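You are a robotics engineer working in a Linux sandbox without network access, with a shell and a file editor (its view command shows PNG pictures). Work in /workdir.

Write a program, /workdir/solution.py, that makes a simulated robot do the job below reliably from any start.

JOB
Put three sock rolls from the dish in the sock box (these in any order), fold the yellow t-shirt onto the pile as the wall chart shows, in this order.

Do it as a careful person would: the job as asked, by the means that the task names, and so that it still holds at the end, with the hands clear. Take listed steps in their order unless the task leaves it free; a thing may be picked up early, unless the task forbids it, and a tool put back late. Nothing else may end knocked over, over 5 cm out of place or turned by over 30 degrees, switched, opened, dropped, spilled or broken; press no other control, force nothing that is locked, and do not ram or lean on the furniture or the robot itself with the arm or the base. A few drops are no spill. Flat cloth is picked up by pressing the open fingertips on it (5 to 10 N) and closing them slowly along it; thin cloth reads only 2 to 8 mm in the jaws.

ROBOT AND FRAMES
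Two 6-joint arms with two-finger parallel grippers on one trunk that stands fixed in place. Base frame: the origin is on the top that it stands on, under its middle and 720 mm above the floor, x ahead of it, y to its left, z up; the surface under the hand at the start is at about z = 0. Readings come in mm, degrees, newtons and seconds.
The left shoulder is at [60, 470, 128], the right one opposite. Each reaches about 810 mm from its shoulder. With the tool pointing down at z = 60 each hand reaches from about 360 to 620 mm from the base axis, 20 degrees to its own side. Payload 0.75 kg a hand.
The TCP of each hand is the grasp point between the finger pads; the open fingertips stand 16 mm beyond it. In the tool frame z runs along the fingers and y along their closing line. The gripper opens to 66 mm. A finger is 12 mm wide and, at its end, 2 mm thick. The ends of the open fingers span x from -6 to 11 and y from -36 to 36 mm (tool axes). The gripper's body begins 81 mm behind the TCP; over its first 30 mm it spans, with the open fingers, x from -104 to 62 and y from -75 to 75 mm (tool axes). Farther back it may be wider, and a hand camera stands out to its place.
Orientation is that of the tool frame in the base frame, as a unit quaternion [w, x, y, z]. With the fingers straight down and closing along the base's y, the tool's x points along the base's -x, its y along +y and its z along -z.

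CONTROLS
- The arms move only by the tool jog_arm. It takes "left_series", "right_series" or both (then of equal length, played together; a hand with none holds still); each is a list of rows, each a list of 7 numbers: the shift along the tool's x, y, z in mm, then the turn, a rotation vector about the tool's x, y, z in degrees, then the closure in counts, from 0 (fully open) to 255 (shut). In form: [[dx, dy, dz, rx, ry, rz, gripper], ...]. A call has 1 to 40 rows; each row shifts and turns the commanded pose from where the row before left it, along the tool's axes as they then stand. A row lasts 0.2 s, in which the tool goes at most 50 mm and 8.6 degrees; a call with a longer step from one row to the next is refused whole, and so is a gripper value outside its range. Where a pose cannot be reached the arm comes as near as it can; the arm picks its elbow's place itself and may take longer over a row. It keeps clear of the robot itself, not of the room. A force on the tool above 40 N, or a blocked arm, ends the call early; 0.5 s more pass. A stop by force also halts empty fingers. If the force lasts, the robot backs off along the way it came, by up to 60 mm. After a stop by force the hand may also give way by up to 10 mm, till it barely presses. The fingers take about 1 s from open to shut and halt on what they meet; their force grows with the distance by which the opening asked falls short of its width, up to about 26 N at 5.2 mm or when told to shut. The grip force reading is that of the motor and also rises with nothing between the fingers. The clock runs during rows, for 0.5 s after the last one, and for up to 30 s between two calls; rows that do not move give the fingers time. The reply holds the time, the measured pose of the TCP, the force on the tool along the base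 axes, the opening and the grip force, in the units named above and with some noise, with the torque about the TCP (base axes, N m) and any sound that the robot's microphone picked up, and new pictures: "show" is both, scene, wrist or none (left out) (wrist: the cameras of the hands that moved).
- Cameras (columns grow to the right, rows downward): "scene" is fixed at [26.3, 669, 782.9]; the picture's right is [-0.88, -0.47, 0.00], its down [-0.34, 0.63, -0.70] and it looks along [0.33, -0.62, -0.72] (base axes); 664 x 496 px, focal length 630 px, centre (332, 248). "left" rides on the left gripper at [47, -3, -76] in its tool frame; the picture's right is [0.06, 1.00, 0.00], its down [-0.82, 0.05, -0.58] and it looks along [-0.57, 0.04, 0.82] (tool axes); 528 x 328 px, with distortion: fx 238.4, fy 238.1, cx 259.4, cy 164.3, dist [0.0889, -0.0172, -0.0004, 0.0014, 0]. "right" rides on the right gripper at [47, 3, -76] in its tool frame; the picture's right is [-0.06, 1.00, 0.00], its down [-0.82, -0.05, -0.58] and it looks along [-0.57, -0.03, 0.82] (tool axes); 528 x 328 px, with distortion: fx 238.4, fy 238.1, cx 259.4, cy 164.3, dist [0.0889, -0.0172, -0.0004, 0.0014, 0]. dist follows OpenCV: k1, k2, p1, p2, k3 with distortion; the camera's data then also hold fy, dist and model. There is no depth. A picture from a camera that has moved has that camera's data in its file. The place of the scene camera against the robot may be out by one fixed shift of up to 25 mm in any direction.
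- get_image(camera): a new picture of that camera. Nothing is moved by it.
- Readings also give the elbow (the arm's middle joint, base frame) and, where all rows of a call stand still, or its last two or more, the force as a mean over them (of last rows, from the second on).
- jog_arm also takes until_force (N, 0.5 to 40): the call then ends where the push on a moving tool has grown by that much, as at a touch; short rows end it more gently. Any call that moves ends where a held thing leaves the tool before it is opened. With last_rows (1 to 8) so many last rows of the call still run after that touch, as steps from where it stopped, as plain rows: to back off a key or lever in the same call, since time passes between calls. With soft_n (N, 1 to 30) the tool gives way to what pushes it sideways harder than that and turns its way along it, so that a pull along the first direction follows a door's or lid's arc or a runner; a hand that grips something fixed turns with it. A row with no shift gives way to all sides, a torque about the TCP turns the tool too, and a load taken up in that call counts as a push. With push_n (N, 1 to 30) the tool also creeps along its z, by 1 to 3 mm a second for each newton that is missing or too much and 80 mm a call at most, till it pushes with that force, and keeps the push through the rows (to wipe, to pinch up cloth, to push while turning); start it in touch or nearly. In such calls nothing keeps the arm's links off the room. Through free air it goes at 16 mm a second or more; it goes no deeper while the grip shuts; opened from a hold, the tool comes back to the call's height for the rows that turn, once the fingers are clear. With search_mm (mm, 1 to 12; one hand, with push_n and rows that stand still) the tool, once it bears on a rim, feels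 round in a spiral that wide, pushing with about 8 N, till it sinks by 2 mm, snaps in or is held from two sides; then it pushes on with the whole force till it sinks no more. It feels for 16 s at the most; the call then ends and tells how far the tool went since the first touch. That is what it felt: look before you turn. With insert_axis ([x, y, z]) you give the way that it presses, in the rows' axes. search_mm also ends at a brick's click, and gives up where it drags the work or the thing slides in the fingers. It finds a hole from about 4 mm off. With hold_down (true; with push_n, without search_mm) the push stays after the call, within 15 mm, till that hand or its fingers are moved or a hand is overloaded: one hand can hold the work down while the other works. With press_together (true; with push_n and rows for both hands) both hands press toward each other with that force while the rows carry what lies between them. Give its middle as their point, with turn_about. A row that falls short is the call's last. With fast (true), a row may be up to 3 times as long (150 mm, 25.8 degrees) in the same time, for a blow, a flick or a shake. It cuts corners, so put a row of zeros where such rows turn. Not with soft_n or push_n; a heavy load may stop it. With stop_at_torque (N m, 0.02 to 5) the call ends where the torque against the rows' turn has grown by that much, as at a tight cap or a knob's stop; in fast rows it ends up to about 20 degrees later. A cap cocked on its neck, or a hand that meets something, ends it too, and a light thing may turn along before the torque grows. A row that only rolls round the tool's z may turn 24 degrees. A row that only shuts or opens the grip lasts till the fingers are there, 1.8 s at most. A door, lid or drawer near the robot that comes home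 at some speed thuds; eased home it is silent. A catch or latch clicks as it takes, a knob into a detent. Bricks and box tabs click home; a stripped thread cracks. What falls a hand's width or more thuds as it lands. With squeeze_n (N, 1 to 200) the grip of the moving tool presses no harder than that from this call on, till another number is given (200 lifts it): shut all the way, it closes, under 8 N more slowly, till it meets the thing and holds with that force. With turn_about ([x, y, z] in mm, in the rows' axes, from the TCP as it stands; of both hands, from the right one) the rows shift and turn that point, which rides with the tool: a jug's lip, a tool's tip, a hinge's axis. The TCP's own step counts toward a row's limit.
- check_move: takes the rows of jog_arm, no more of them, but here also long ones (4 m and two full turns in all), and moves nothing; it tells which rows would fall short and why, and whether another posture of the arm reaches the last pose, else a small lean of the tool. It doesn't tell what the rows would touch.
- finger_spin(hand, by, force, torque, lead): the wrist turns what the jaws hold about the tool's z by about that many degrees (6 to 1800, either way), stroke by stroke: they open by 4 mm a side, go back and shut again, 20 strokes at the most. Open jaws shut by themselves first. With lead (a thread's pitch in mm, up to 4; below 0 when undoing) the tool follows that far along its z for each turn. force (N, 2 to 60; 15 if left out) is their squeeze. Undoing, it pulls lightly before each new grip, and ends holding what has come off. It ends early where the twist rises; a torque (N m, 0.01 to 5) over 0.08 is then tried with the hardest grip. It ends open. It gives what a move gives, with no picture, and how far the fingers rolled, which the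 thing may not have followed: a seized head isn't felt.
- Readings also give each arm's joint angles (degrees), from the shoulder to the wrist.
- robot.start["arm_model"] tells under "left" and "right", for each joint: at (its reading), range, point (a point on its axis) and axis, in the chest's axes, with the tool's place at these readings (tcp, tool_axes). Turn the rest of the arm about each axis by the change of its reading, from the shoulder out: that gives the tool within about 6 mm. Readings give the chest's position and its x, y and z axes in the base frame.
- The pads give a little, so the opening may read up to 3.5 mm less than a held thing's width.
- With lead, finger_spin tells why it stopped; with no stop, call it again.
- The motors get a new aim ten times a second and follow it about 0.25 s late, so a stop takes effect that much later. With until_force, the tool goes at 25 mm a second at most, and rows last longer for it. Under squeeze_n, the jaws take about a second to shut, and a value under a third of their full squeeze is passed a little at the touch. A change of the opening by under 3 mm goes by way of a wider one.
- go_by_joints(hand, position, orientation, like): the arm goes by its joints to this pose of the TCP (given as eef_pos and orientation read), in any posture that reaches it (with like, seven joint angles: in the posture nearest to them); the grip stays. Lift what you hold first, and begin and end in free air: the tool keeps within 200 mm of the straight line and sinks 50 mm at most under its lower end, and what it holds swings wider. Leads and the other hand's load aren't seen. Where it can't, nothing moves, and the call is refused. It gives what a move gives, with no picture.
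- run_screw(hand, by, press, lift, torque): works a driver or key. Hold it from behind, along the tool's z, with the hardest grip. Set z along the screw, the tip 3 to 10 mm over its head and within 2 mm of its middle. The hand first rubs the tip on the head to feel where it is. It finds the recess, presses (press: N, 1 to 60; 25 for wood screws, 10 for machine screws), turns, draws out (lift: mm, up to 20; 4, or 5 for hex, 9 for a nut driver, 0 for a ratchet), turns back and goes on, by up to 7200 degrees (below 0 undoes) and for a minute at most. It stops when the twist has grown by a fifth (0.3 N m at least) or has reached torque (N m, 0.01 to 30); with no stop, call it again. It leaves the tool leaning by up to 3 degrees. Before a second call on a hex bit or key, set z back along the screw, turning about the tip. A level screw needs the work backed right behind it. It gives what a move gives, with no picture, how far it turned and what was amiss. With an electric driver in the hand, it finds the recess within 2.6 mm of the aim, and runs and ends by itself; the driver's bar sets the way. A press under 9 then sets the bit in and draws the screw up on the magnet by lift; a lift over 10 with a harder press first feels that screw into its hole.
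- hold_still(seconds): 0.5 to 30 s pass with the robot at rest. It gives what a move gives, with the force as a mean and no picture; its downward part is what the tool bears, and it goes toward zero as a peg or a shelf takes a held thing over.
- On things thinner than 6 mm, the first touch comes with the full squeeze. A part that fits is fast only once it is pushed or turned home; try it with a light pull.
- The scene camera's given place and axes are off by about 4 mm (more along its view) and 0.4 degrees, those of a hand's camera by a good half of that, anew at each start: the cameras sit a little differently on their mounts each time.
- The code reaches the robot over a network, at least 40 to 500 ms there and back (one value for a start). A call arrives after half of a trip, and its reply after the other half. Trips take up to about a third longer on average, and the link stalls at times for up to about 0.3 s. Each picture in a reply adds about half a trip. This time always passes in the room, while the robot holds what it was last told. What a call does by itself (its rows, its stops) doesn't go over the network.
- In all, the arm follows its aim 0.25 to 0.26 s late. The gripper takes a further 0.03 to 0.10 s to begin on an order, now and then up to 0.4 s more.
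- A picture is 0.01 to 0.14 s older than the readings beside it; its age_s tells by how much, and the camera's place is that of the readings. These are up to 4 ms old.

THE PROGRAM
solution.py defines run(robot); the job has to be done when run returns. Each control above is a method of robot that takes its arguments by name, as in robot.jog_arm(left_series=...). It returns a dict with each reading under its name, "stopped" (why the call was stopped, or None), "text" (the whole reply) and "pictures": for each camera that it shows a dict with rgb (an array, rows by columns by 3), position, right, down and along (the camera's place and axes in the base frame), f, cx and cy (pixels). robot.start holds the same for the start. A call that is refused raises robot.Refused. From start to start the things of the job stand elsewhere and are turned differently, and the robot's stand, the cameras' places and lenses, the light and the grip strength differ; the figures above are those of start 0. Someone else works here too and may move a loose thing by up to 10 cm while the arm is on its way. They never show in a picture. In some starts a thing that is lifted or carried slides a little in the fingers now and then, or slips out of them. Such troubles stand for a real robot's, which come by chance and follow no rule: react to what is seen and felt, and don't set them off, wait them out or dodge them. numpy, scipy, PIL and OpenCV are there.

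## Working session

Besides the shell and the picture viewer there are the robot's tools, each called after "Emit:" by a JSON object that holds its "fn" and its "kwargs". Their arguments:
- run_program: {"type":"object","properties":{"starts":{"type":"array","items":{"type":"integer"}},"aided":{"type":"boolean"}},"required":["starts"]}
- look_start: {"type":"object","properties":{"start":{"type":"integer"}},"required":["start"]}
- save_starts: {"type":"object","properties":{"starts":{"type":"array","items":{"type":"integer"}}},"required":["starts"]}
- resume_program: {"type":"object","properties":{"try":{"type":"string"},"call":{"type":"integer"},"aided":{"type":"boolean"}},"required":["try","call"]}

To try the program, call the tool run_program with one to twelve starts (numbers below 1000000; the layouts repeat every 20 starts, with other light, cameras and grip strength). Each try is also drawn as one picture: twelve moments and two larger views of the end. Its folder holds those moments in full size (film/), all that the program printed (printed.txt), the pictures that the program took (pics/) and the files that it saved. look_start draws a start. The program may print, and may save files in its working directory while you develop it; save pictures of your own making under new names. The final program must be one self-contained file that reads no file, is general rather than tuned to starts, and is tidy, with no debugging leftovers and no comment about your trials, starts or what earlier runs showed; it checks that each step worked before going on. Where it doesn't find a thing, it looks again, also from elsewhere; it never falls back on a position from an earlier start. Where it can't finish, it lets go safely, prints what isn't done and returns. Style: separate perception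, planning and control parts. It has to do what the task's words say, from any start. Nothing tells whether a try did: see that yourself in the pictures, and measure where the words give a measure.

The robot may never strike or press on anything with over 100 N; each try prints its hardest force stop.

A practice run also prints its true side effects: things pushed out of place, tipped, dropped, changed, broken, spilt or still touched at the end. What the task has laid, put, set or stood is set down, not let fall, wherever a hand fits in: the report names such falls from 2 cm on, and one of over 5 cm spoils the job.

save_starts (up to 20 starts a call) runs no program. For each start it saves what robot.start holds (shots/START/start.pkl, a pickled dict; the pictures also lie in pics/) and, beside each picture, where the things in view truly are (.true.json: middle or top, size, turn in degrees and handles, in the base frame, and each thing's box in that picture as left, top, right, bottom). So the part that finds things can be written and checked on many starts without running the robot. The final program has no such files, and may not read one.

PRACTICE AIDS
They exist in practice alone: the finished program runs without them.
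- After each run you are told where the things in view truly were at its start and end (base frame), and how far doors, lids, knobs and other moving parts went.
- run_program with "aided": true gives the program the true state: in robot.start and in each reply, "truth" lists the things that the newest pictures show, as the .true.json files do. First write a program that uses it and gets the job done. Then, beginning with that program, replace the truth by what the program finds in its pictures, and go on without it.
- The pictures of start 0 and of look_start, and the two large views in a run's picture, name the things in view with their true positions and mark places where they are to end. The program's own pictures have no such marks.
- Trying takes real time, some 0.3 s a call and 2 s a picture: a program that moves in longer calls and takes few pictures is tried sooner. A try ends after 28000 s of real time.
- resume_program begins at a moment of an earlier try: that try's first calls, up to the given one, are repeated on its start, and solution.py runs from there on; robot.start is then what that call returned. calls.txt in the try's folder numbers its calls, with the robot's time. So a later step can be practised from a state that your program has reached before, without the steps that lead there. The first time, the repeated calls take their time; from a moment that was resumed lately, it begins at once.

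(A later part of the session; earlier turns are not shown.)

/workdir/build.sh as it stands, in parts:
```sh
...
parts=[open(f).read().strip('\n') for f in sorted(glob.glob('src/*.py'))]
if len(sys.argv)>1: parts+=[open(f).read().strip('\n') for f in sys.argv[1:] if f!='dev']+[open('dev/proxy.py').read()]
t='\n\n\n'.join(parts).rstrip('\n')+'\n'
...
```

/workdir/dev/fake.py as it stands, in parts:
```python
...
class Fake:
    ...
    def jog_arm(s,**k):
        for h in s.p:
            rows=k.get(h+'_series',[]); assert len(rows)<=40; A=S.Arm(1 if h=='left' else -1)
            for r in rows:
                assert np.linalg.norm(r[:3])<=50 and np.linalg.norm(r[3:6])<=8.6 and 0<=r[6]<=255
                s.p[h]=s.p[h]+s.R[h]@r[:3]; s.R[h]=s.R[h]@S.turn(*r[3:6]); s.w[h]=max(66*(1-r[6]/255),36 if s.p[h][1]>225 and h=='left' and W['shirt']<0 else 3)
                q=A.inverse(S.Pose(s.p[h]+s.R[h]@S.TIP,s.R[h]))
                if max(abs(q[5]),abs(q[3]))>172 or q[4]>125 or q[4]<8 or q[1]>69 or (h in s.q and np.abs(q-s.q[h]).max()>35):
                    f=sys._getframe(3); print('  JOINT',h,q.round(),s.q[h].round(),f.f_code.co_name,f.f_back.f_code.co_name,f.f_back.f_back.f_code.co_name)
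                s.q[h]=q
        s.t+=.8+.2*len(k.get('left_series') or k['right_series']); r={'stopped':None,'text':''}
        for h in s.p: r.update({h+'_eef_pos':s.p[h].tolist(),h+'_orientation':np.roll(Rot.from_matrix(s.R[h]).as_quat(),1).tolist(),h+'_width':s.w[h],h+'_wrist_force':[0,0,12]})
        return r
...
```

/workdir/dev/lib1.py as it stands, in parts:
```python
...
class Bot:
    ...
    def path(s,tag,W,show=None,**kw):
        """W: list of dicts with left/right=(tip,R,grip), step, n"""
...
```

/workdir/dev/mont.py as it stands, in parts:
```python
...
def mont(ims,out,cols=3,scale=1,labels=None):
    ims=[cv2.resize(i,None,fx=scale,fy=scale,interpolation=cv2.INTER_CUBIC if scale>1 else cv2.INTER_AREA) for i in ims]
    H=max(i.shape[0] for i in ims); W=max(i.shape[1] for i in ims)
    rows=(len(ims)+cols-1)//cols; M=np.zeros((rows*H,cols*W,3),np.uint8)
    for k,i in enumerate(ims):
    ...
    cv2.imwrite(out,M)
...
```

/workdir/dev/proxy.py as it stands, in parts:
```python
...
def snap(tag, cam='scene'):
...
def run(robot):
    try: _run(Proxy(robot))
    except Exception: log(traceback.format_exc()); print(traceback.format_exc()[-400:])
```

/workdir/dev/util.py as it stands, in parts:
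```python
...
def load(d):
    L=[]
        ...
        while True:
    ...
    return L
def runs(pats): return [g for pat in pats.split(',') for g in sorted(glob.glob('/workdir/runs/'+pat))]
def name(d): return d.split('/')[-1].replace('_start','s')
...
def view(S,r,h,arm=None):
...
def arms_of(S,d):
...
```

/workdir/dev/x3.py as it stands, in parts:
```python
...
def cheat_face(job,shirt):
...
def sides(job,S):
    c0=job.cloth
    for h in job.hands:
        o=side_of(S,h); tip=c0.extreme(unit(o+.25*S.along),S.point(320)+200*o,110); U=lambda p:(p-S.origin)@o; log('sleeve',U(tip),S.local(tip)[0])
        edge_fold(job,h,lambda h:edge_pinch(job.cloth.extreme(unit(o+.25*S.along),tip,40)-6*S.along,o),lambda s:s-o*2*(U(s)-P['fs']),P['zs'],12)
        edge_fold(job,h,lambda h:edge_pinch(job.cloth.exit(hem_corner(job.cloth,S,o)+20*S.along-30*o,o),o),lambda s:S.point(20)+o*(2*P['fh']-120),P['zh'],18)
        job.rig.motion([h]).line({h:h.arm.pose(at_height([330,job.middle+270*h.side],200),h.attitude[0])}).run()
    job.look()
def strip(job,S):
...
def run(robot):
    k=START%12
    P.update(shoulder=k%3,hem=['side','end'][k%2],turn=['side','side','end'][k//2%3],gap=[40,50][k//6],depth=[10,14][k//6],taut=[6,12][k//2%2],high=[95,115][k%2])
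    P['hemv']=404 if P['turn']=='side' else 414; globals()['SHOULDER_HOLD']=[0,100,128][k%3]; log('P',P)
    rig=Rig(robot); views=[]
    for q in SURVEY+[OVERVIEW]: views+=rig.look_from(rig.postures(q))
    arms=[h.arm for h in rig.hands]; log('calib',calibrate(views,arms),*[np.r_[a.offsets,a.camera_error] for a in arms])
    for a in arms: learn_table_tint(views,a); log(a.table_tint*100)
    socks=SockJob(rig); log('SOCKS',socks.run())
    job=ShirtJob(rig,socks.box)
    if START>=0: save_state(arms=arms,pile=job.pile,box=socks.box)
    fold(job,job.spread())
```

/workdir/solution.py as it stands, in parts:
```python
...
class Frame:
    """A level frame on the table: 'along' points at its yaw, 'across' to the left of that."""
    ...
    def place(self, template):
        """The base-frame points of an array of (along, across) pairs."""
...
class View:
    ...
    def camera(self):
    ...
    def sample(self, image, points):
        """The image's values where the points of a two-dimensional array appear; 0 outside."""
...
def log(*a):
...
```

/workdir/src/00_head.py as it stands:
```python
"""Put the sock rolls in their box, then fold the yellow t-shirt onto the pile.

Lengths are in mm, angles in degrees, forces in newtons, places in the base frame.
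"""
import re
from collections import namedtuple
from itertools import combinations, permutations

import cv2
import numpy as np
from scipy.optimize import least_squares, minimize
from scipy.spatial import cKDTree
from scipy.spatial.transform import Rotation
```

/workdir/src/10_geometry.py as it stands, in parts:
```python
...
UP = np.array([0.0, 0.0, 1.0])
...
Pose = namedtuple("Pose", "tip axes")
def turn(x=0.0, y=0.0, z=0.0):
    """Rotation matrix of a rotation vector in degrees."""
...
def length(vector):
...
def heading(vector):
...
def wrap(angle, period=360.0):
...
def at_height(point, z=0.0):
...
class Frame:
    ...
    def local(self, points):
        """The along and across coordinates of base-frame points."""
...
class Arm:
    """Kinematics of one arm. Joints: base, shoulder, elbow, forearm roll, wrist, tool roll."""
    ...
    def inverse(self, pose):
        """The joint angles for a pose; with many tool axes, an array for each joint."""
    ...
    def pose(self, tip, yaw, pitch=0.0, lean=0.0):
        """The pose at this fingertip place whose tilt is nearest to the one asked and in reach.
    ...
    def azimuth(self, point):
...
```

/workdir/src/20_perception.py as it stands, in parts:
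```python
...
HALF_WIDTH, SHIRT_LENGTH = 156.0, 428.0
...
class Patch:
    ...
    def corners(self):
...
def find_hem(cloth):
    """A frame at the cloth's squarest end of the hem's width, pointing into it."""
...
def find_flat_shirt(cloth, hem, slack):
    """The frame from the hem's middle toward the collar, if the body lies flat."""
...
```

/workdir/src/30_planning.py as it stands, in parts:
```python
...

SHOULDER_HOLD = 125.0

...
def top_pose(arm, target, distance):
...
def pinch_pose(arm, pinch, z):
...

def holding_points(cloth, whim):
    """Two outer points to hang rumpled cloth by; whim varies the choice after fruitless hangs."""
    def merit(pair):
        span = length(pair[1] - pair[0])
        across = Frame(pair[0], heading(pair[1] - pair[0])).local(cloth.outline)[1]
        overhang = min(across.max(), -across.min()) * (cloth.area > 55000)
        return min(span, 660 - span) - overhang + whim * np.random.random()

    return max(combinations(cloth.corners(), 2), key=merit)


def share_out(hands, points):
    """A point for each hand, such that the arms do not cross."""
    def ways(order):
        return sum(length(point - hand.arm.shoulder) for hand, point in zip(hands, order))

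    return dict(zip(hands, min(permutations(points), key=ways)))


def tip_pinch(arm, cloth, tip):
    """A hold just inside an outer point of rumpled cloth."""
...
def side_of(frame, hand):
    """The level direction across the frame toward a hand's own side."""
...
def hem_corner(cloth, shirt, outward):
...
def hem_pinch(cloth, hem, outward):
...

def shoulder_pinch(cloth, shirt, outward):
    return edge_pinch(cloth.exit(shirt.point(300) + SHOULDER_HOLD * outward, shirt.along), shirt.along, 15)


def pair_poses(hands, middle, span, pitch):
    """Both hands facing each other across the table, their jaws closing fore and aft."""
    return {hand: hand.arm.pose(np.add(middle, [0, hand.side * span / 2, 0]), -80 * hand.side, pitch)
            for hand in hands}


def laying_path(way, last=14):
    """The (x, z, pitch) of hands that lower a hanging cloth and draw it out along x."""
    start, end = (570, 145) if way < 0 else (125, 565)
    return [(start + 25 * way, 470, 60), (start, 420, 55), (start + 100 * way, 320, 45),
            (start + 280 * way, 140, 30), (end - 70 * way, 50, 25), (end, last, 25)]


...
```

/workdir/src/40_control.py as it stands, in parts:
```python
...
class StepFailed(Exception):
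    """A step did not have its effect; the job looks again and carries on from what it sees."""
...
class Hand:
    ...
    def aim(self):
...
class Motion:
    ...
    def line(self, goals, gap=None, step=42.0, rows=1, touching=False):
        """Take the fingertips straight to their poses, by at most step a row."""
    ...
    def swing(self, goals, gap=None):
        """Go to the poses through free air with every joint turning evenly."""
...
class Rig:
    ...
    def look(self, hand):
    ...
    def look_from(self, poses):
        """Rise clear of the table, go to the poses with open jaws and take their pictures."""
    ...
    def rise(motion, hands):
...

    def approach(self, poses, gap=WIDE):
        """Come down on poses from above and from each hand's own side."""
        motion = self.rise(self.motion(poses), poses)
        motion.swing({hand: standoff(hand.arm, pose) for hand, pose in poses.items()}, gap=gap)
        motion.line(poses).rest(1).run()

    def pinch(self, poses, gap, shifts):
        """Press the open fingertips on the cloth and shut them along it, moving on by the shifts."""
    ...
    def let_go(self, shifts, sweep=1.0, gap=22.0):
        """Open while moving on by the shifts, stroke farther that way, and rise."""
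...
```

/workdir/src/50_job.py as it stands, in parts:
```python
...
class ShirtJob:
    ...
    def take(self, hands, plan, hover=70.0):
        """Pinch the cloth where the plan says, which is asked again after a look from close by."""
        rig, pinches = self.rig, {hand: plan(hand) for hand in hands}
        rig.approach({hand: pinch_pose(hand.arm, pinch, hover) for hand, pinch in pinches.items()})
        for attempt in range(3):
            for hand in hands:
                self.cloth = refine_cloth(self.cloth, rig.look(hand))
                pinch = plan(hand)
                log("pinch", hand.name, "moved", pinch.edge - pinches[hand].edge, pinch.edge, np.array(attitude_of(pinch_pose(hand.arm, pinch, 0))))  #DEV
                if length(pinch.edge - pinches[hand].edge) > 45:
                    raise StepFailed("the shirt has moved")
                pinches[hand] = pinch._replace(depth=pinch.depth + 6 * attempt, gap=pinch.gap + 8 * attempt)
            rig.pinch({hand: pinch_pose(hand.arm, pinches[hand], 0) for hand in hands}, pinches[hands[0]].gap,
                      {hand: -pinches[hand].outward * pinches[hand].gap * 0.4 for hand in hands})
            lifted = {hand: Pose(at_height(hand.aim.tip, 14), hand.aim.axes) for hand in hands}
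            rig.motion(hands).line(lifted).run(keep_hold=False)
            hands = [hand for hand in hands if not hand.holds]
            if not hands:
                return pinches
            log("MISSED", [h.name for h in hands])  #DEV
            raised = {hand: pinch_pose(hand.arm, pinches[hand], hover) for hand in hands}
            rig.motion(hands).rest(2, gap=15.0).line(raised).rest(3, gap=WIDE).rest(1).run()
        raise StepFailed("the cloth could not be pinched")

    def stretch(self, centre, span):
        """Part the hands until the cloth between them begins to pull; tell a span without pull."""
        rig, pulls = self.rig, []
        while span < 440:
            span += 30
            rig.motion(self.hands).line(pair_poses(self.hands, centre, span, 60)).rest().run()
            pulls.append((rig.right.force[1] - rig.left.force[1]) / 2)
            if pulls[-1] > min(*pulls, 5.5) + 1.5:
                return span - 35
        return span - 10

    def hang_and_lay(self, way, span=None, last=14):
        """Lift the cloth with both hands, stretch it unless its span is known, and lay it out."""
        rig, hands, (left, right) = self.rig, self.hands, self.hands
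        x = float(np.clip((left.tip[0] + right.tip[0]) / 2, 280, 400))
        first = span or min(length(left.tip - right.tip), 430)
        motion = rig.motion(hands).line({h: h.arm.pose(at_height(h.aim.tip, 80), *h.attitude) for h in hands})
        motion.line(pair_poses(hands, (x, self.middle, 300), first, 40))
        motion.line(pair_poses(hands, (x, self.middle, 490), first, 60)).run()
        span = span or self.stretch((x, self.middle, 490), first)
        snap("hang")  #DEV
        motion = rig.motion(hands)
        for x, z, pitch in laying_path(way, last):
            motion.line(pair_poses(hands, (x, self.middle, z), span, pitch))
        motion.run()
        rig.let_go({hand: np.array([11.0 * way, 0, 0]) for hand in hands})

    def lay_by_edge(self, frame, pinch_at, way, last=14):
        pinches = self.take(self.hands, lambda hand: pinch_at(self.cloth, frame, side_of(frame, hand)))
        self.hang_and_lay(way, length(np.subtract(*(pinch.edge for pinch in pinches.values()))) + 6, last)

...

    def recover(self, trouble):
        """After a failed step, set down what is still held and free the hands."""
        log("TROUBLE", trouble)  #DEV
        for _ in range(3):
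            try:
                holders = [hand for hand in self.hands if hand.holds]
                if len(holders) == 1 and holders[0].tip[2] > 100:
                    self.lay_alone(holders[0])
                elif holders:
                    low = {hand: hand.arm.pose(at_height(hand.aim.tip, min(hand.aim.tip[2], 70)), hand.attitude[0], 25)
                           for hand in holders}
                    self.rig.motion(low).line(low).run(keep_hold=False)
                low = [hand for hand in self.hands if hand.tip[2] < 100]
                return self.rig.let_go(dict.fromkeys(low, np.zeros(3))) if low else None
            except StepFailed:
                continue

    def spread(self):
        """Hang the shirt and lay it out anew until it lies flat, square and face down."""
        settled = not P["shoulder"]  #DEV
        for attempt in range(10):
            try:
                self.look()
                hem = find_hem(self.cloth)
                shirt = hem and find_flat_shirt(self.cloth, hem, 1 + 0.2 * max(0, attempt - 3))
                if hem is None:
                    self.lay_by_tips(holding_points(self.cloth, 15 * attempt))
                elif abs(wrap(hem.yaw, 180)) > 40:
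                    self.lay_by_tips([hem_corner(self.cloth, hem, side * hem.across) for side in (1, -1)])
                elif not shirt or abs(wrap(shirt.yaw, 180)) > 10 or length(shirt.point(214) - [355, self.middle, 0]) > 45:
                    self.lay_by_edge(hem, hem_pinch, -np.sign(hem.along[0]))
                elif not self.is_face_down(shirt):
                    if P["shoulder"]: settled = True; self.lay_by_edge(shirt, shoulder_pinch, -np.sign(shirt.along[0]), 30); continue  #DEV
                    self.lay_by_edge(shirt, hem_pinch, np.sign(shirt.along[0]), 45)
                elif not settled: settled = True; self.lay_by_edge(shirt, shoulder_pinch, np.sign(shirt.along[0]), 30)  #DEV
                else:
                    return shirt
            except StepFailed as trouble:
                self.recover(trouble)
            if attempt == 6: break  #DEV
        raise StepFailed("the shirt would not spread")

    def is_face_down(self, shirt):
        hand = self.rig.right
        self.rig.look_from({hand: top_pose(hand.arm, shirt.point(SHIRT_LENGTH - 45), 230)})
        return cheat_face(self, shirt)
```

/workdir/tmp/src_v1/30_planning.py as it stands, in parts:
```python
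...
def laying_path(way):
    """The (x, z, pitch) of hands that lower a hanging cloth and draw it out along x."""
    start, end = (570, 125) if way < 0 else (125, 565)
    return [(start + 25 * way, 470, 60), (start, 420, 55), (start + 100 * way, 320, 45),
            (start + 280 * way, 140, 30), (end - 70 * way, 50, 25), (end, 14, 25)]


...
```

```bash
cd /workdir && python3 dev/show.py '011_start5[258],011_start6[01]' 7 0.62 'top:snap look$:0:7'; python3 dev/widths.py '011*' | cut -c1-110 | sed 's/hang_and//g'; grep -c TROUBLE runs/011*/log.txt | tr '\n' ' ' | sed 's/runs.011_start//g;s/.log.txt//g'
```

```text
35
== 011s52
   l 81-93  4.6 4.2 | r 81-93  4.8 4.4
   l 104-108  3.6 2.7 | r 104-108  4.2 3.6
   r 123-124 take 0.0
   l 123-133  3.4 2.9 | r 129-133  3.8 2.5
   r 142-146 lay_alon 4.6 4.2
   l 156-163  4.6 4.2 | r 156-163  6.7 6.3
   l 175-180  4.2 3.8 | r 175-180  4.6 4.2
   l 191-196 stretch 4.2 3.8 3.1 0.0!
   r 191-199 lay_alon 3.6 3.6!
== 011s53
   l 81-93  3.2 | r 81-93  3.6 3.2
   l 104-108  3.4 | r 104-108  3.6 2.3
   l 122-126  2.9 | r 122-126  2.9
   l 136-140  3.4 | r 136-140  3.6 3.2
   l 152-154 edge_fol 3.4
== 011s54
   l 81-92  4.3 | r 81-92  5.0 4.3
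   l 102-106  3.2 | r 102-106  3.6 2.9
== 011s55
   l 81-92  4.0 | r 81-92  4.5 4.1
   l 103-107  3.4 | r 103-107  2.5
   l 122-126  3.2 | r 122-126  2.5
   r 135-139 lay_alon 3.6
   l 150-158  4.0 | r 150-158  3.4 2.9
   l 170-176  4.5 4.1 | r 170-176  4.1
   r 185-189 lay_alon 4.9
== 011s56
   l 81-92  6.1 4.4 | r 81-92  4.9 4.4
   l 102-106  4.2 3.2 2.4 | r 102-106  3.7 2.4
   l 120-124  2.0 | r 120-124  3.2
   l 135-139  3.9 | r 135-139  4.9 2.4
== 011s57
   l 81-92  4.5 | r 81-92  3.4
   l 102-106  3.1 | r 102-106  3.4
== 011s58
   l 81-93  7.0 6.4 4.9 | r 81-93  3.8
   l 103-107  3.8 2.9 | r 103-107  4.3 3.5
   l 120-124  4.9 2.0 | r 120-124  4.3 2.9 2.3
   r 133-137 lay_alon 6.1 5.2
   l 147-153  4.9 | r 147-153  7.5 7.0
   r 162-166 lay_alon 6.4 5.2
   l 177-186  4.1 | r 177-186  7.5 5.2 4.6
== 011s59
   l 81-93  3.5 | r 81-93  6.1 4.3 3.8
   l 104-108  4.2 3.0 | r 104-108  4.8 4.2
   l 122-126  4.0 | r 122-126  3.0
   l 136-140  4.0 3.5 | r 136-140  4.3 3.8 2.7
   l 154-156 edge_fol 3.8
== 011s60
   l 81-92  6.4 4.9 | r 81-92  5.5 4.9 3.5
   l 102-106  2.9 | r 102-106  4.3 2.3
   l 119-123  2.9 | r 119-123  2.6
   l 135-136 take 0.0
   l 140-141 take 1.2
   l 146-147 take 0.0
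   r 135-149 recover 3.5
   l 159-160 take 0.0
   l 164-165 take 0.0
   l 169-170 take 1.4
   r 159-172 recover 5.2 2.9
   l 183-184 take 0.0
   l 188-189 take 0.0
   l 193-194 take 0.0
   r 183-196 recover 4.3
   l 207-208 take 0.0
   l 212-213 take 0.0
   l 217-218 take 0.0
   r 207-220 recover 4.1
== 011s61
   l 81-93  4.4 | r 81-93  4.4
   l 104-108  3.7 2.7 | r 104-108  2.4
   l 122-126  3.4 | r 122-126  3.4 2.7
   r 137-141 lay_alon 3.7
   l 152-164  5.1 | r 152-164  4.8 4.4
   l 175-181  4.1 | r 175-181  4.8
   l 193-201  5.1 4.4 | r 193-201  4.8 4.4
== 011s62
   l 81-92  2.8 | r 81-92  3.9 3.5
   l 102-106  3.6 | r 102-106  4.3 3.9
   l 119-123  2.7 | r 119-123  2.7
   l 133-137  3.5 2.9 | r 133-137  2.9 2.5
== 011s63
   l 81-93  4.5 | r 81-93  3.8
   l 103-107  4.2 3.8 | r 103-107  2.2
   l 120-124  4.8 3.8 | r 120-124  2.6
   l 134-138  1.6 | r 134-138  4.5 2.6
52:1 53:0 54:0 55:0 56:0 57:0 58:0 59:0 60:4 61:0 62:0 63:0 
```

View /workdir/tmp/m.png

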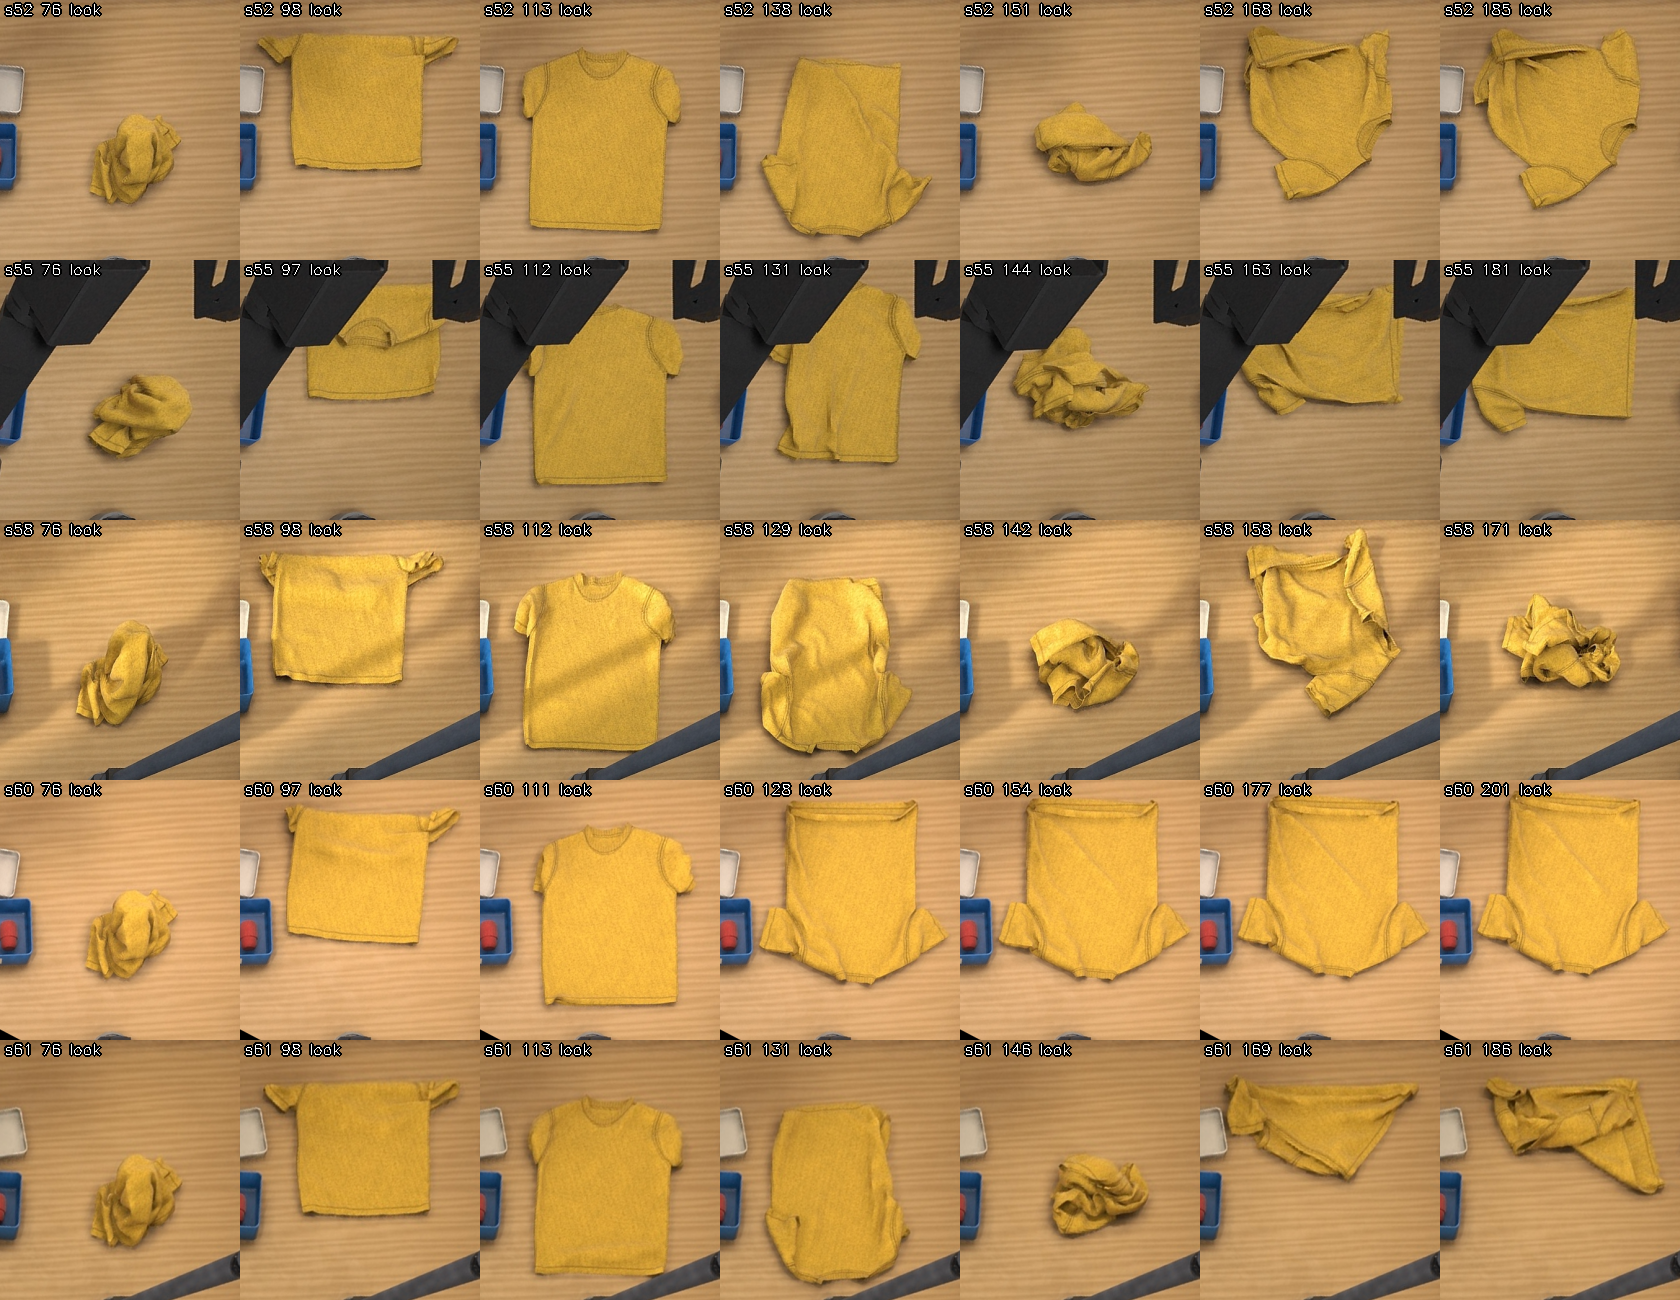

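```bash
cd /workdir && python3 dev/show.py '011_start5[369],011_start6[23]' 8 0.55 'top:snap look$:1:5'; cp tmp/m.png tmp/a.png; python3 dev/show.py '011_start5[36],011_start60' 6 0.42 'scene:snap hang:0:4'; grep -h -B1 -A0 Traceback runs/011_start5[47]/log.txt runs/011_start62/log.txt | grep edge_fold | cut -c1-200; python3 - <<'E'
import sys; sys.path.insert(0,'/workdir/dev')
from util import *
for d in('011_start54',):
    r=load('/workdir/runs/'+d)[-1]; print(r['text'][:400])
E
grep -A12 '^129 ' runs/011_start60/log.txt | cut -c1-170
```

```text
20
11
121 sides.edge_fold r9 t202.2 real529  | l [481  63  66] e[35 66 28] F[-10  38  -6] w3.6 | r [551 -12 123] e[ 33 -32  -5] F[ 10 -18   6] w64.4
120 sides.edge_fold r9 t209.6 real558  | l [517  31  71] e[49 54 33] F[-1 26  6] w4.2 | r [555 -34 121] e[ 28 -34  -7] F[  3 -21  -2] w64.7
151 sides.edge_fold r11 t287.6 real776  | l [503  66  77] e[35 69 39] F[ 2 24  2] w2.9 | r [545  -6 122] e[ 25 -31  -6] F[-11 -31  -2] w65.1
time_s: 202.2
left_eef_pos: [478.8, 68.0, 78.3]
left_orientation: [0.06, -0.06, 0.996, 0.011]
left_wrist_force: [-10.3, 38.0, -6.2]
left_ft_torque: [-2.01, 0.04, -0.02]
left_width: 3.6
left_gripper_force: 29.9
left_joint angles: [45.9, 49.9, 0.0, 39.9, -5.9, 86.7, 52.8]
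left_elbow: [247.0, 278.1, 276.0]
left hand out of reach, approached as far as the arm can: row 8 (row 8: the arm would meet the 
129 take.approach r30 t264.1 real619  | l [603  61  70] e[-1  2  0] F[-12   7   0] w64.7 | r [ 600 -190   72] e[0 1 2] F[-7 -4  0] w65.8
130 lay_by_edge.take img  
pinch left moved [-2.  0.  0.] [610.1  58.9   0. ] [-91.2  33.   10. ]
131 lay_by_edge.take img  
pinch right moved [-6.1 -4.4  0. ] [ 602.  -196.2    0. ] [88.8 15.   0. ]
132 take.pinch r8 t267.6 real628  | l [606  55  10] e[ 3 -3 14] F[-1  1  9] w36.0 | r [ 597 -195    4] e[3 1 8] F[1 0 8] w35.7
133 take.pinch r3 t268.9 real634  | l [606  55  10] e[ 3 -3 14] F[-4  3  9] w36.0 | r [ 597 -195    4] e[ 3  1 11] F[-6 -4  8] w35.7
134 take.pinch r3 t270.4 real640  | l [606  54  10] e[ 3 -3 14] F[ 8 -3 12] w36.0 | r [ 597 -195    4] e[ 3  2 14] F[-4 -3  9] w35.7
135 take.pinch r9 t273.0 real655  | l [593  53   7] e[ 5 -5 11] F[12 -7 10] w0.0 | r [ 588 -193    4] e[ 9  3 14] F[13  5 14] w3.5
136 lay_by_edge.take r2 t274.2 real661  | l [588  59  10] e[ 0  1 -4] F[ 1 -1 -3] w0.0 | r [ 581 -197   14] e[2 0 0] F[ 6  2 -2] w3.5
MISSED ['left']
137 lay_by_edge.take r8 t276.6 real674  | l [603  63  72] e[1 4 2] F[-1  1 -4] w65.5 | r [ 581 -196   15] e[2 0 1] F[ 5  2 -3] w3.5
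138 lay_by_edge.take img  
```

View /workdir/tmp/a.png

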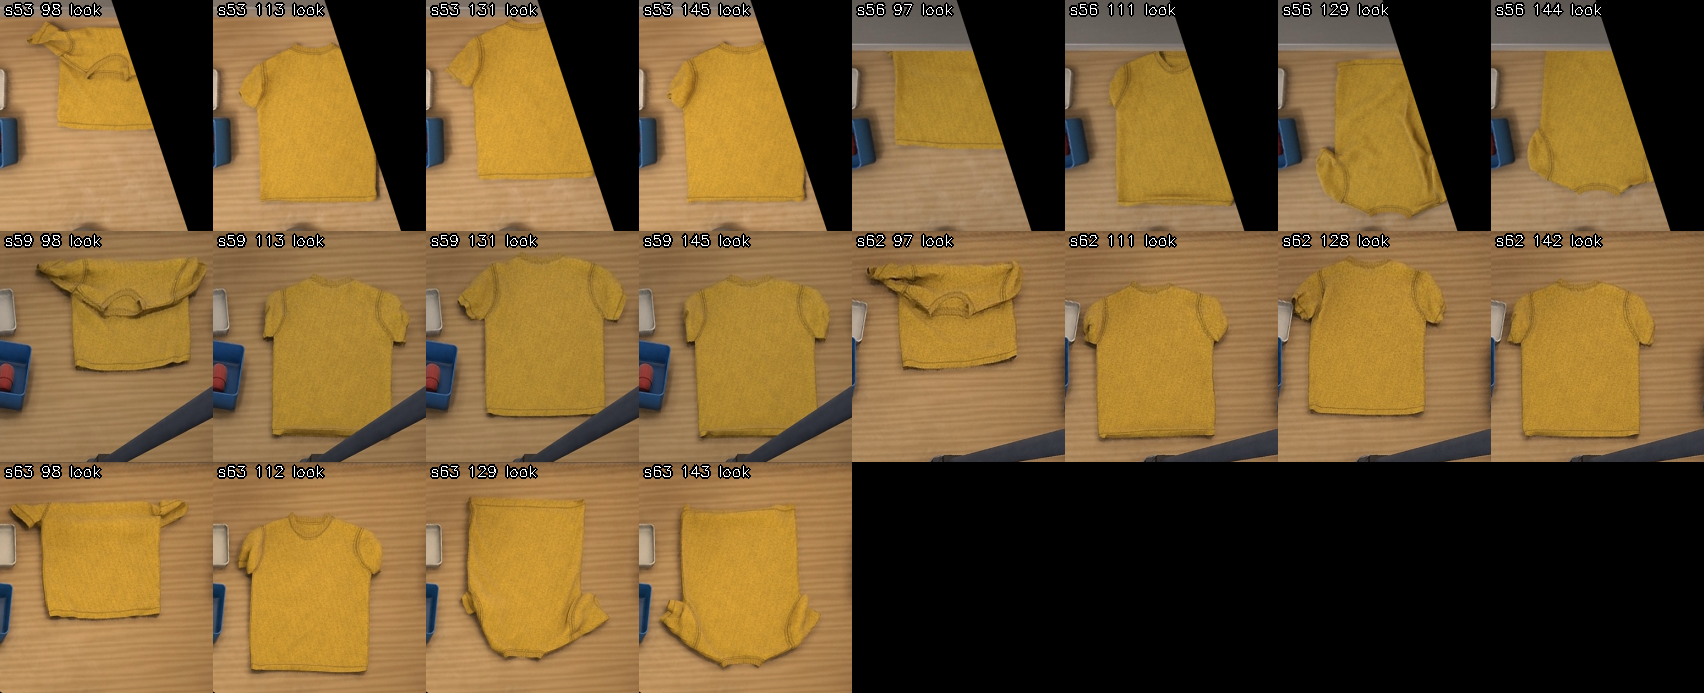

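View /workdir/tmp/m.png

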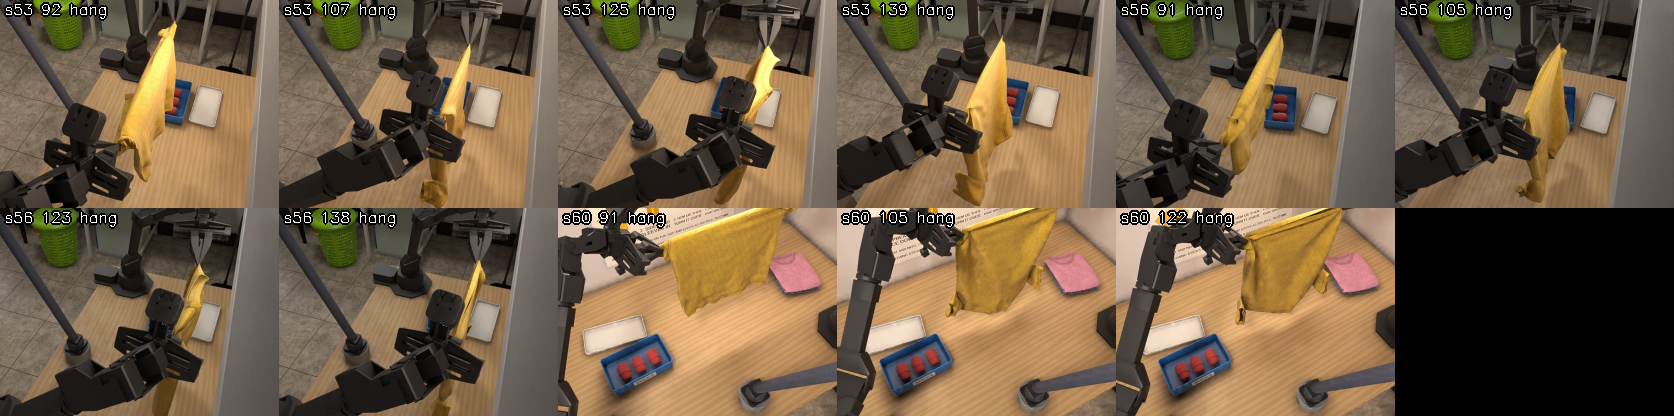

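```bash
cd /workdir && cat > tmp/face.py <<'E'
import sys; sys.path.insert(0,'/workdir/dev')
from util import *; from mont import mont
import solution as S
S.log=lambda *a:0
def samples(pat):
  for d in runs(pat):
    L=load(d); A=arms_of(S,d); T=[l.split() for l in open(d+'/log.txt') if l.startswith('FACEDOWN')]
    for r,t in zip([r for r in L if 'is_face_down img' in r['tag']],T):
        yield name(d),t[1]=='True',view(S,r,'right',A['right']),S.Frame((float(t[2]),float(t[3])),float(t[4]))
if __name__=='__main__':
  ims=[];lab=[]
  for n,down,v,F in samples(sys.argv[1]):
    G=np.stack(np.meshgrid(np.arange(445,315,-1.),np.arange(100,-100,-1.),indexing='ij'),-1)
    ims.append(v.sample(v.rgb[...,::-1],F.place(G)+3*S.UP).astype(np.uint8)); lab.append(f'{n[3:]} {down} {v.camera()[0][2]:.0f}')
  mont(ims,'/workdir/tmp/m.png',7,1.1,lab)
E
python3 tmp/face.py '011*'
```

```text
(no output)
```

View /workdir/tmp/m.png

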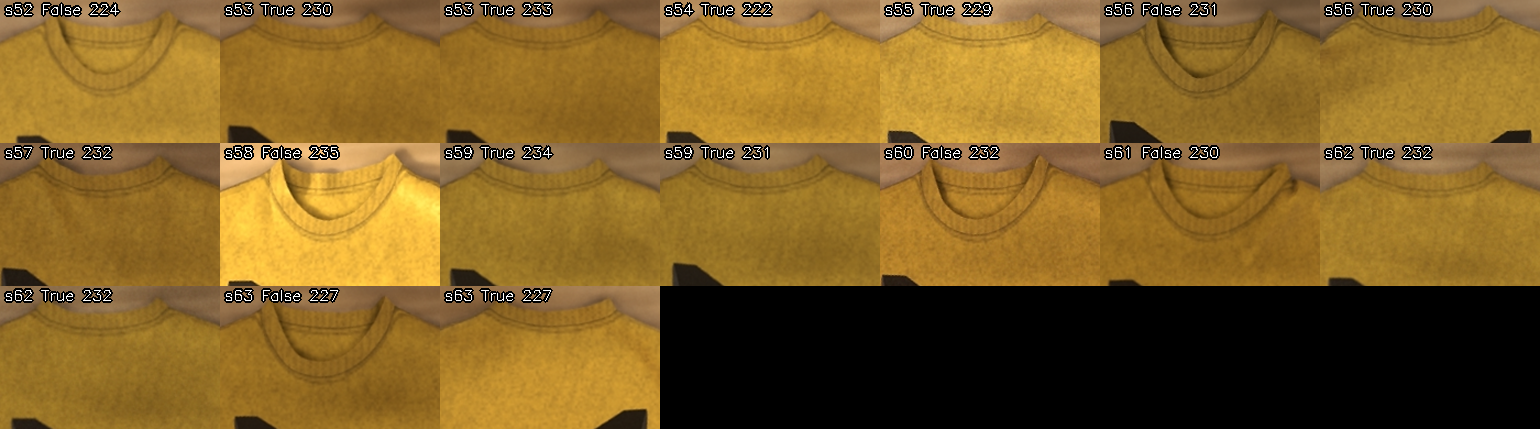

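```bash
cd /workdir && cat > dev/ed.py <<'E'
def sub(f,a,b,n=1):
    t=open(f).read(); assert a in t,(f,a); open(f,'w').write(t.replace(a,b,n))
def cut(f,a,b,new):
    t=open(f).read(); i=t.index(a); j=t.index(b,i) if b else len(t); open(f,'w').write(t[:i]+new+t[j:])
def add(f,new): open(f,'a').write(new)
H,G,P,L,C,J=['/workdir/src/'+n for n in('00_head.py','10_geometry.py','20_perception.py','30_planning.py','40_control.py','50_job.py')]
X='/workdir/dev/x3.py'
E
python3 - <<'E'
import sys; sys.path.insert(0,'dev')
from ed import *
add(P,'''

def neckline_strength(view, shirt):
    """How clearly a thin dark line follows the deep curve that the collar has on the front."""
    spots = np.stack(np.meshgrid(np.arange(320.0, 410), np.arange(-70.0, 71), indexing="ij"), -1)
    shade = np.log(view.sample(view.rgb[..., 1], shirt.place(spots) + 3 * UP) + 6)
    lines = cv2.GaussianBlur(shade, (0, 0), 3.0) - cv2.GaussianBlur(shade, (0, 0), 1.2)
    across = np.arange(-36, 37)
    curves = [lines[low + (bend * across ** 2).astype(int), middle + across]
              for low in range(28, 54) for middle in range(56, 85, 2) for bend in (0.009, 0.011, 0.0135)]
    return float(np.percentile(curves, 35, axis=1).max() / np.median(np.abs(lines)))
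''')
cut(L,'def holding_points','def share_out','''def can_reach(arm, point):
    return length((point - arm.shoulder)[:2]) < 715 and 90 < point[0] < 625


def holding_points(hands, cloth, held_x, whim):
    """An outer point for each hand to hang rumpled cloth by.

    Two points of the end that was held last, at held_x, would only give the same lie again.
    """
    def merit(tips):
        a, b = tips.values()
        across = Frame(a, heading(b - a)).local(cloth.outline)[1]
        overhang = min(across.max(), -across.min()) * (cloth.area > 55000)
        stale = held_x is not None and max(abs(a[0] - held_x), abs(b[0] - held_x)) < 110
        span = length(b - a)
        return min(span, 420 - span / 3) - overhang - 200 * stale + whim * np.random.random()

    choices = (share_out(hands, pair) for pair in combinations(cloth.corners(), 2))
    return max((tips for tips in choices if all(can_reach(hand.arm, tip) for hand, tip in tips.items())
                and length(np.subtract(*tips.values())) > 150), key=merit, default=None)


''')
sub(L,'def pair_poses(hands, middle, span, pitch):','def pair_poses(hands, middle, span, pitch, way):')
sub(L,'''their jaws closing fore and aft."""
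    return {hand: hand.arm.pose(np.add(middle, [0, hand.side * span / 2, 0]), -80 * hand.side, pitch)
            for hand in hands}''','''their jaws closing fore and aft.

    They bow the cloth a little, so that its sides curl toward the table when it is laid that way.
    """
    return {hand: hand.arm.pose(np.add(middle, [0, hand.side * span / 2, 0]),
                                -(90 + BOW * way if way > 0 else 80) * hand.side, pitch) for hand in hands}''')
sub(L,'SHOULDER_HOLD = 125.0','BOW = 10')
cut(L,'def shoulder_pinch','def pair_poses','')
sub(L,'(end, last, 25)','(end, 14, 25)'); sub(L,'(way, last=14)','(way)'); sub(L,'(125, 565)','(125, 552)')
sub(C,'''    def approach(self''','''    def make_room_for(self, hands):
        """Take a hand that has no part in the next step out of the way."""
        for hand in set(self.hands) - set(hands):
            if hand.side * hand.aim.tip[1] < 250 and hand.aim.tip[2] < 550:
                aside = hand.arm.pose(np.array([330.0, 300.0 * hand.side, 260.0]), *hand.attitude)
                self.rise(self.motion([hand]), [hand]).swing({hand: aside}).run()

    def approach(self''')
sub(J,'''        rig.approach({hand: pinch_pose(hand.arm, pinch, hover) for''','''        rig.make_room_for(hands)
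        rig.approach({hand: pinch_pose(hand.arm, pinch, hover) for''')
sub(J,'centre, span, 60)','centre, span, 60, 0)'); sub(J,'first, 40)','first, 40, way * bool(span))'); sub(J,'first, 60)','first, 60, way * bool(span))')
sub(J,'''        span = span or self.stretch((x, self.middle, 490), first)
        snap("hang")  #DEV
''','''        bow, span = way * bool(span), span or self.stretch((x, self.middle, 490), first)
''')
sub(J,'span, pitch))','span, pitch, bow))'); sub(J,', last=14','',2); sub(J,'(way, last)','(way)'); sub(J,' + 6, last)',' + 6)')
sub(J,'''        motion.run()
        rig.let_go({hand: np.array([11.0''','''        motion.run()
        self.held_x = x
        rig.let_go({hand: np.array([11.0''')
cut(J,'    def lay_by_edge','    def recover','''    def lay_by_hem(self, hem, flip=False):
        pinches = self.take(self.hands, lambda hand: hem_pinch(self.cloth, hem, side_of(hem, hand)))
        span = length(np.subtract(*(pinch.edge for pinch in pinches.values())))
        self.hang_and_lay(np.sign(hem.along[0]) * (1 if flip else -1), span + 6)

    def lay_by_tips(self, tips):
        self.take(list(tips), lambda hand: tip_pinch(hand.arm, self.cloth, tips[hand]), hover=130.0)
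        if len(tips) == 2:
            self.hang_and_lay(1)
        else:
            self.lay_alone(*tips)

    def nearest_tip(self):
        tip = min(self.cloth.corners(), key=lambda corner: length(corner - [330, self.middle, 0]))
        return {self.rig.left if self.cloth.centre[1] > 0 else self.rig.right: tip}

    def lay_alone(self, hand):
        """Lay what one hand holds across the middle of the table."""
        self.rig.make_room_for([hand])
        spot, own_side = np.array([310.0, self.middle, 0.0]), np.array([0.0, hand.side, 0.0])
        motion = self.rig.motion([hand])
        for point, z, pitch in ((hand.aim.tip, 480, 60), (spot - 130 * own_side, 480, 70),
                                (spot, 200, 35), (spot + 170 * own_side, 20, 20)):
            motion.swing({hand: hand.arm.pose(at_height(point, z), hand.arm.azimuth(point), pitch)})
        motion.run(keep_hold=False)
        self.held_x = None
        self.rig.let_go({hand: np.zeros(3)})

''')
cut(J,'    def spread',None,'''    def spread(self):
        """Hang the shirt and lay it out anew until it lies flat, square and face down."""
        self.held_x, flipped = None, False
        for attempt in range(10):
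            try:
                self.look()
                hem = find_hem(self.cloth)
                shirt = hem and find_flat_shirt(self.cloth, hem, 1 + 0.2 * max(0, attempt - 3))
                if hem is None:
                    self.lay_by_tips(holding_points(self.hands, self.cloth, self.held_x, 15 * attempt) or self.nearest_tip())
                elif abs(wrap(hem.yaw, 180)) > 40:
                    self.lay_by_tips(share_out(self.hands, [hem_corner(self.cloth, hem, side * hem.across) for side in (1, -1)]))
                elif flipped or not shirt or abs(wrap(shirt.yaw, 180)) > 10 or length(shirt.point(214) - [350, self.middle, 0]) > 50:
                    flipped = False
                    self.lay_by_hem(hem)
                elif not self.is_face_down(shirt):
                    self.lay_by_hem(shirt, flip=True)
                    flipped = P["relay"]  #DEV
                else:
                    return shirt
            except StepFailed as trouble:
                self.recover(trouble)
            if attempt == 5: break  #DEV
        raise StepFailed("the shirt would not spread")

    def is_face_down(self, shirt):
        hand = self.rig.right
        view, = self.rig.look_from({hand: top_pose(hand.arm, shirt.point(SHIRT_LENGTH - 55), 230)})
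        log("NECK", neckline_strength(view, shirt))  #DEV
        return cheat_face(self, shirt)
''')
sub(X,"shoulder=k%3,","relay=k%2,"); sub(X,"globals()['SHOULDER_HOLD']=[0,100,128][k%3]","globals()['BOW']=[4,14][k//2%2]")
sub(X,"    for h in job.hands:\n        o=side_of(S,h)","    for h in job.hands[::-1]:\n        o=side_of(S,h)")
cut(X,"        job.rig.motion([h]).line({h:h.arm.pose(at_height([330","    job.look()","")
sub('dev/proxy.py',"print(traceback.format_exc()[-400:])","print(traceback.format_exc().splitlines()[-1][:150])")
sub('dev/fake.py',"        for h in s.p:\n            rows=","        tr={h:[(s.p[h],s.R[h])] for h in s.p}\n        for h in s.p:\n            rows=")
sub('dev/fake.py',"                s.q[h]=q\n","""                s.q[h]=q; tr[h].append((s.p[h],s.R[h]))
        B=np.array([[0,0,10,8],[0,0,-40,30],[0,55,-96,22],[0,-55,-96,22],[-82,0,-100,25],[55,0,-85,30],[0,0,-130,40],[0,0,-200,40]],float); worst=999
        for i in range(max(map(len,tr.values()))):
            C=[]
            for h in tr:
                p,R=tr[h][min(i,len(tr[h])-1)]; A=S.Arm(1 if h=='left' else -1); q=A.inverse(S.Pose(p+R@S.TIP,R)); e=A.shoulder+A.UPPER*(S.turn(z=q[0])@S.turn(y=q[1]+A.SLANT))[:,2]
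                c=p+B[:,:3]@R.T; C.append(np.r_[c,np.linspace(c[-1],e,7)[1:]])
            rad=np.r_[B[:,3],[35]*6]; worst=min(worst,(np.linalg.norm(C[0][:,None]-C[1],axis=2)-rad-rad[:,None]).min(),*[(np.hypot(*c.T[:2])-rad-40).min()+.1 for c in C],*[(690-c[:,0]-rad).min() for c in C],(C[1][:,1]-rad+645).min())
        if worst<25: f=sys._getframe(3); print('  NEAR',round(worst),f.f_code.co_name,f.f_back.f_code.co_name,f.f_back.f_back.f_code.co_name,*s.p.values())
""")
E
./build.sh dev/res.py dev/x3.py && python3 dev/fake.py -1 2>&1 | tail -40; cd tmp; python3 -c "
from face import *
print(sorted((down,round(S.neckline_strength(v,F),2)) for n,down,v,F in samples('011*')))"
```

```text
built 1312 lines
  NEAR 17 look_from drag fold [ 283.6 -187.8  392.3] [ 420.  -479.   125.3]
  NEAR 17 drag fold run [ 283.6 -187.8  392.3] [ 406.  -511.8  107.4]
  NEAR 24 release drag fold [ 283.6 -187.8  392.3] [ 387.4 -539.3  163.8]
  NEAR 24 look_from result drag [200.2 243.8 628. ] [ 387.4 -539.3  163.8]
  NEAR 20 look_from result drag [200.2 243.8 628. ] [ 481.9 -418.7  349.7]
1 sim 383.5999999999998 cpu 4.678284406661987
  NEAR -16 drag fold run [200.2 243.8 628. ] [ 309.7 -496.6   99.2]
  NEAR -16 look_from drag fold [ 283.6 -187.8  392.3] [ 309.7 -496.6   99.2]
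  NEAR -16 drag fold run [ 283.6 -187.8  392.3] [ 319.9 -532.1  105.1]
  NEAR 9 drag fold run [ 283.6 -187.8  392.3] [ 319.7 -540.    87.6]
  NEAR -7 release drag fold [ 283.6 -187.8  392.3] [ 325.5 -562.8  162. ]
  NEAR -7 look_from result drag [200.2 243.8 628. ] [ 325.5 -562.8  162. ]
  NEAR -7 look_from result drag [200.2 243.8 628. ] [ 339.6 -432.3  356.4]
3 sim 388.1999999999997 cpu 4.271216630935669
  NEAR 18 release end_over hem_up [131.9  27.  141.8] [ 132.2 -106.3  137.9]
  NEAR 18 look_from look l [208.9 240.9 624.1] [ 208.9 -240.9  624.1]
  NEAR 5 drag fold run [200.2 243.8 628. ] [ 411.5 -479.3  119.4]
  NEAR 5 look_from drag fold [ 283.6 -187.8  392.3] [ 411.5 -479.3  119.4]
  NEAR 5 drag fold run [ 283.6 -187.8  392.3] [ 424.2 -512.5  108.8]
  NEAR 14 release drag fold [ 283.6 -187.8  392.3] [ 434.  -543.5  166.9]
  NEAR 14 look_from result drag [200.2 243.8 628. ] [ 434.  -543.5  166.9]
  NEAR 14 look_from result drag [200.2 243.8 628. ] [ 435.3 -414.3  360. ]
2 sim 358.39999999999964 cpu 3.6600019931793213
  NEAR 16 drag fold run [200.2 243.8 628. ] [ 420.3 -479.1  105.4]
  NEAR 16 look_from drag fold [ 283.6 -187.8  392.3] [ 420.3 -479.1  105.4]
  NEAR 16 drag fold run [ 283.6 -187.8  392.3] [ 404.9 -511.2  109. ]
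  NEAR 24 release drag fold [ 283.6 -187.8  392.3] [ 387.4 -539.3  163.8]
  NEAR 24 look_from result drag [200.2 243.8 628. ] [ 387.4 -539.3  163.8]
  NEAR 20 look_from result drag [200.2 243.8 628. ] [ 481.9 -418.7  349.7]
1 sim 384.9999999999998 cpu 3.763671875
  NEAR 13 release end_over hem_up [121.8  27.  141.7] [ 122.2 -106.4  137.8]
  NEAR 13 look_from look l [208.9 240.9 624.1] [ 208.9 -240.9  624.1]
  NEAR 6 drag fold run [200.2 243.8 628. ] [ 280.7 -470.5  119.5]
  NEAR 6 look_from drag fold [ 283.6 -187.8  392.3] [ 280.7 -470.5  119.5]
  NEAR 6 drag fold run [ 283.6 -187.8  392.3] [ 277.5 -506.6  101.9]
  NEAR 15 release drag fold [ 283.6 -187.8  392.3] [ 276.1 -538.6  160. ]
  NEAR 15 look_from result drag [200.2 243.8 628. ] [ 276.1 -538.6  160. ]
  NEAR 15 look_from result drag [200.2 243.8 628. ] [ 316.5 -400.1  355.9]
0 sim 357.3999999999998 cpu 3.52213454246521
128.578125 MB
[(False, 3.07), (False, 3.11), (False, 3.16), (False, 3.43), (False, 3.92), (False, 4.0), (True, -0.05), (True, 0.04), (True, 0.06), (True, 0.18), (True, 0.21), (True, 0.24), (True, 0.27), (True, 0.31), (True, 0.43), (True, 0.44), (True, 0.47)]
```

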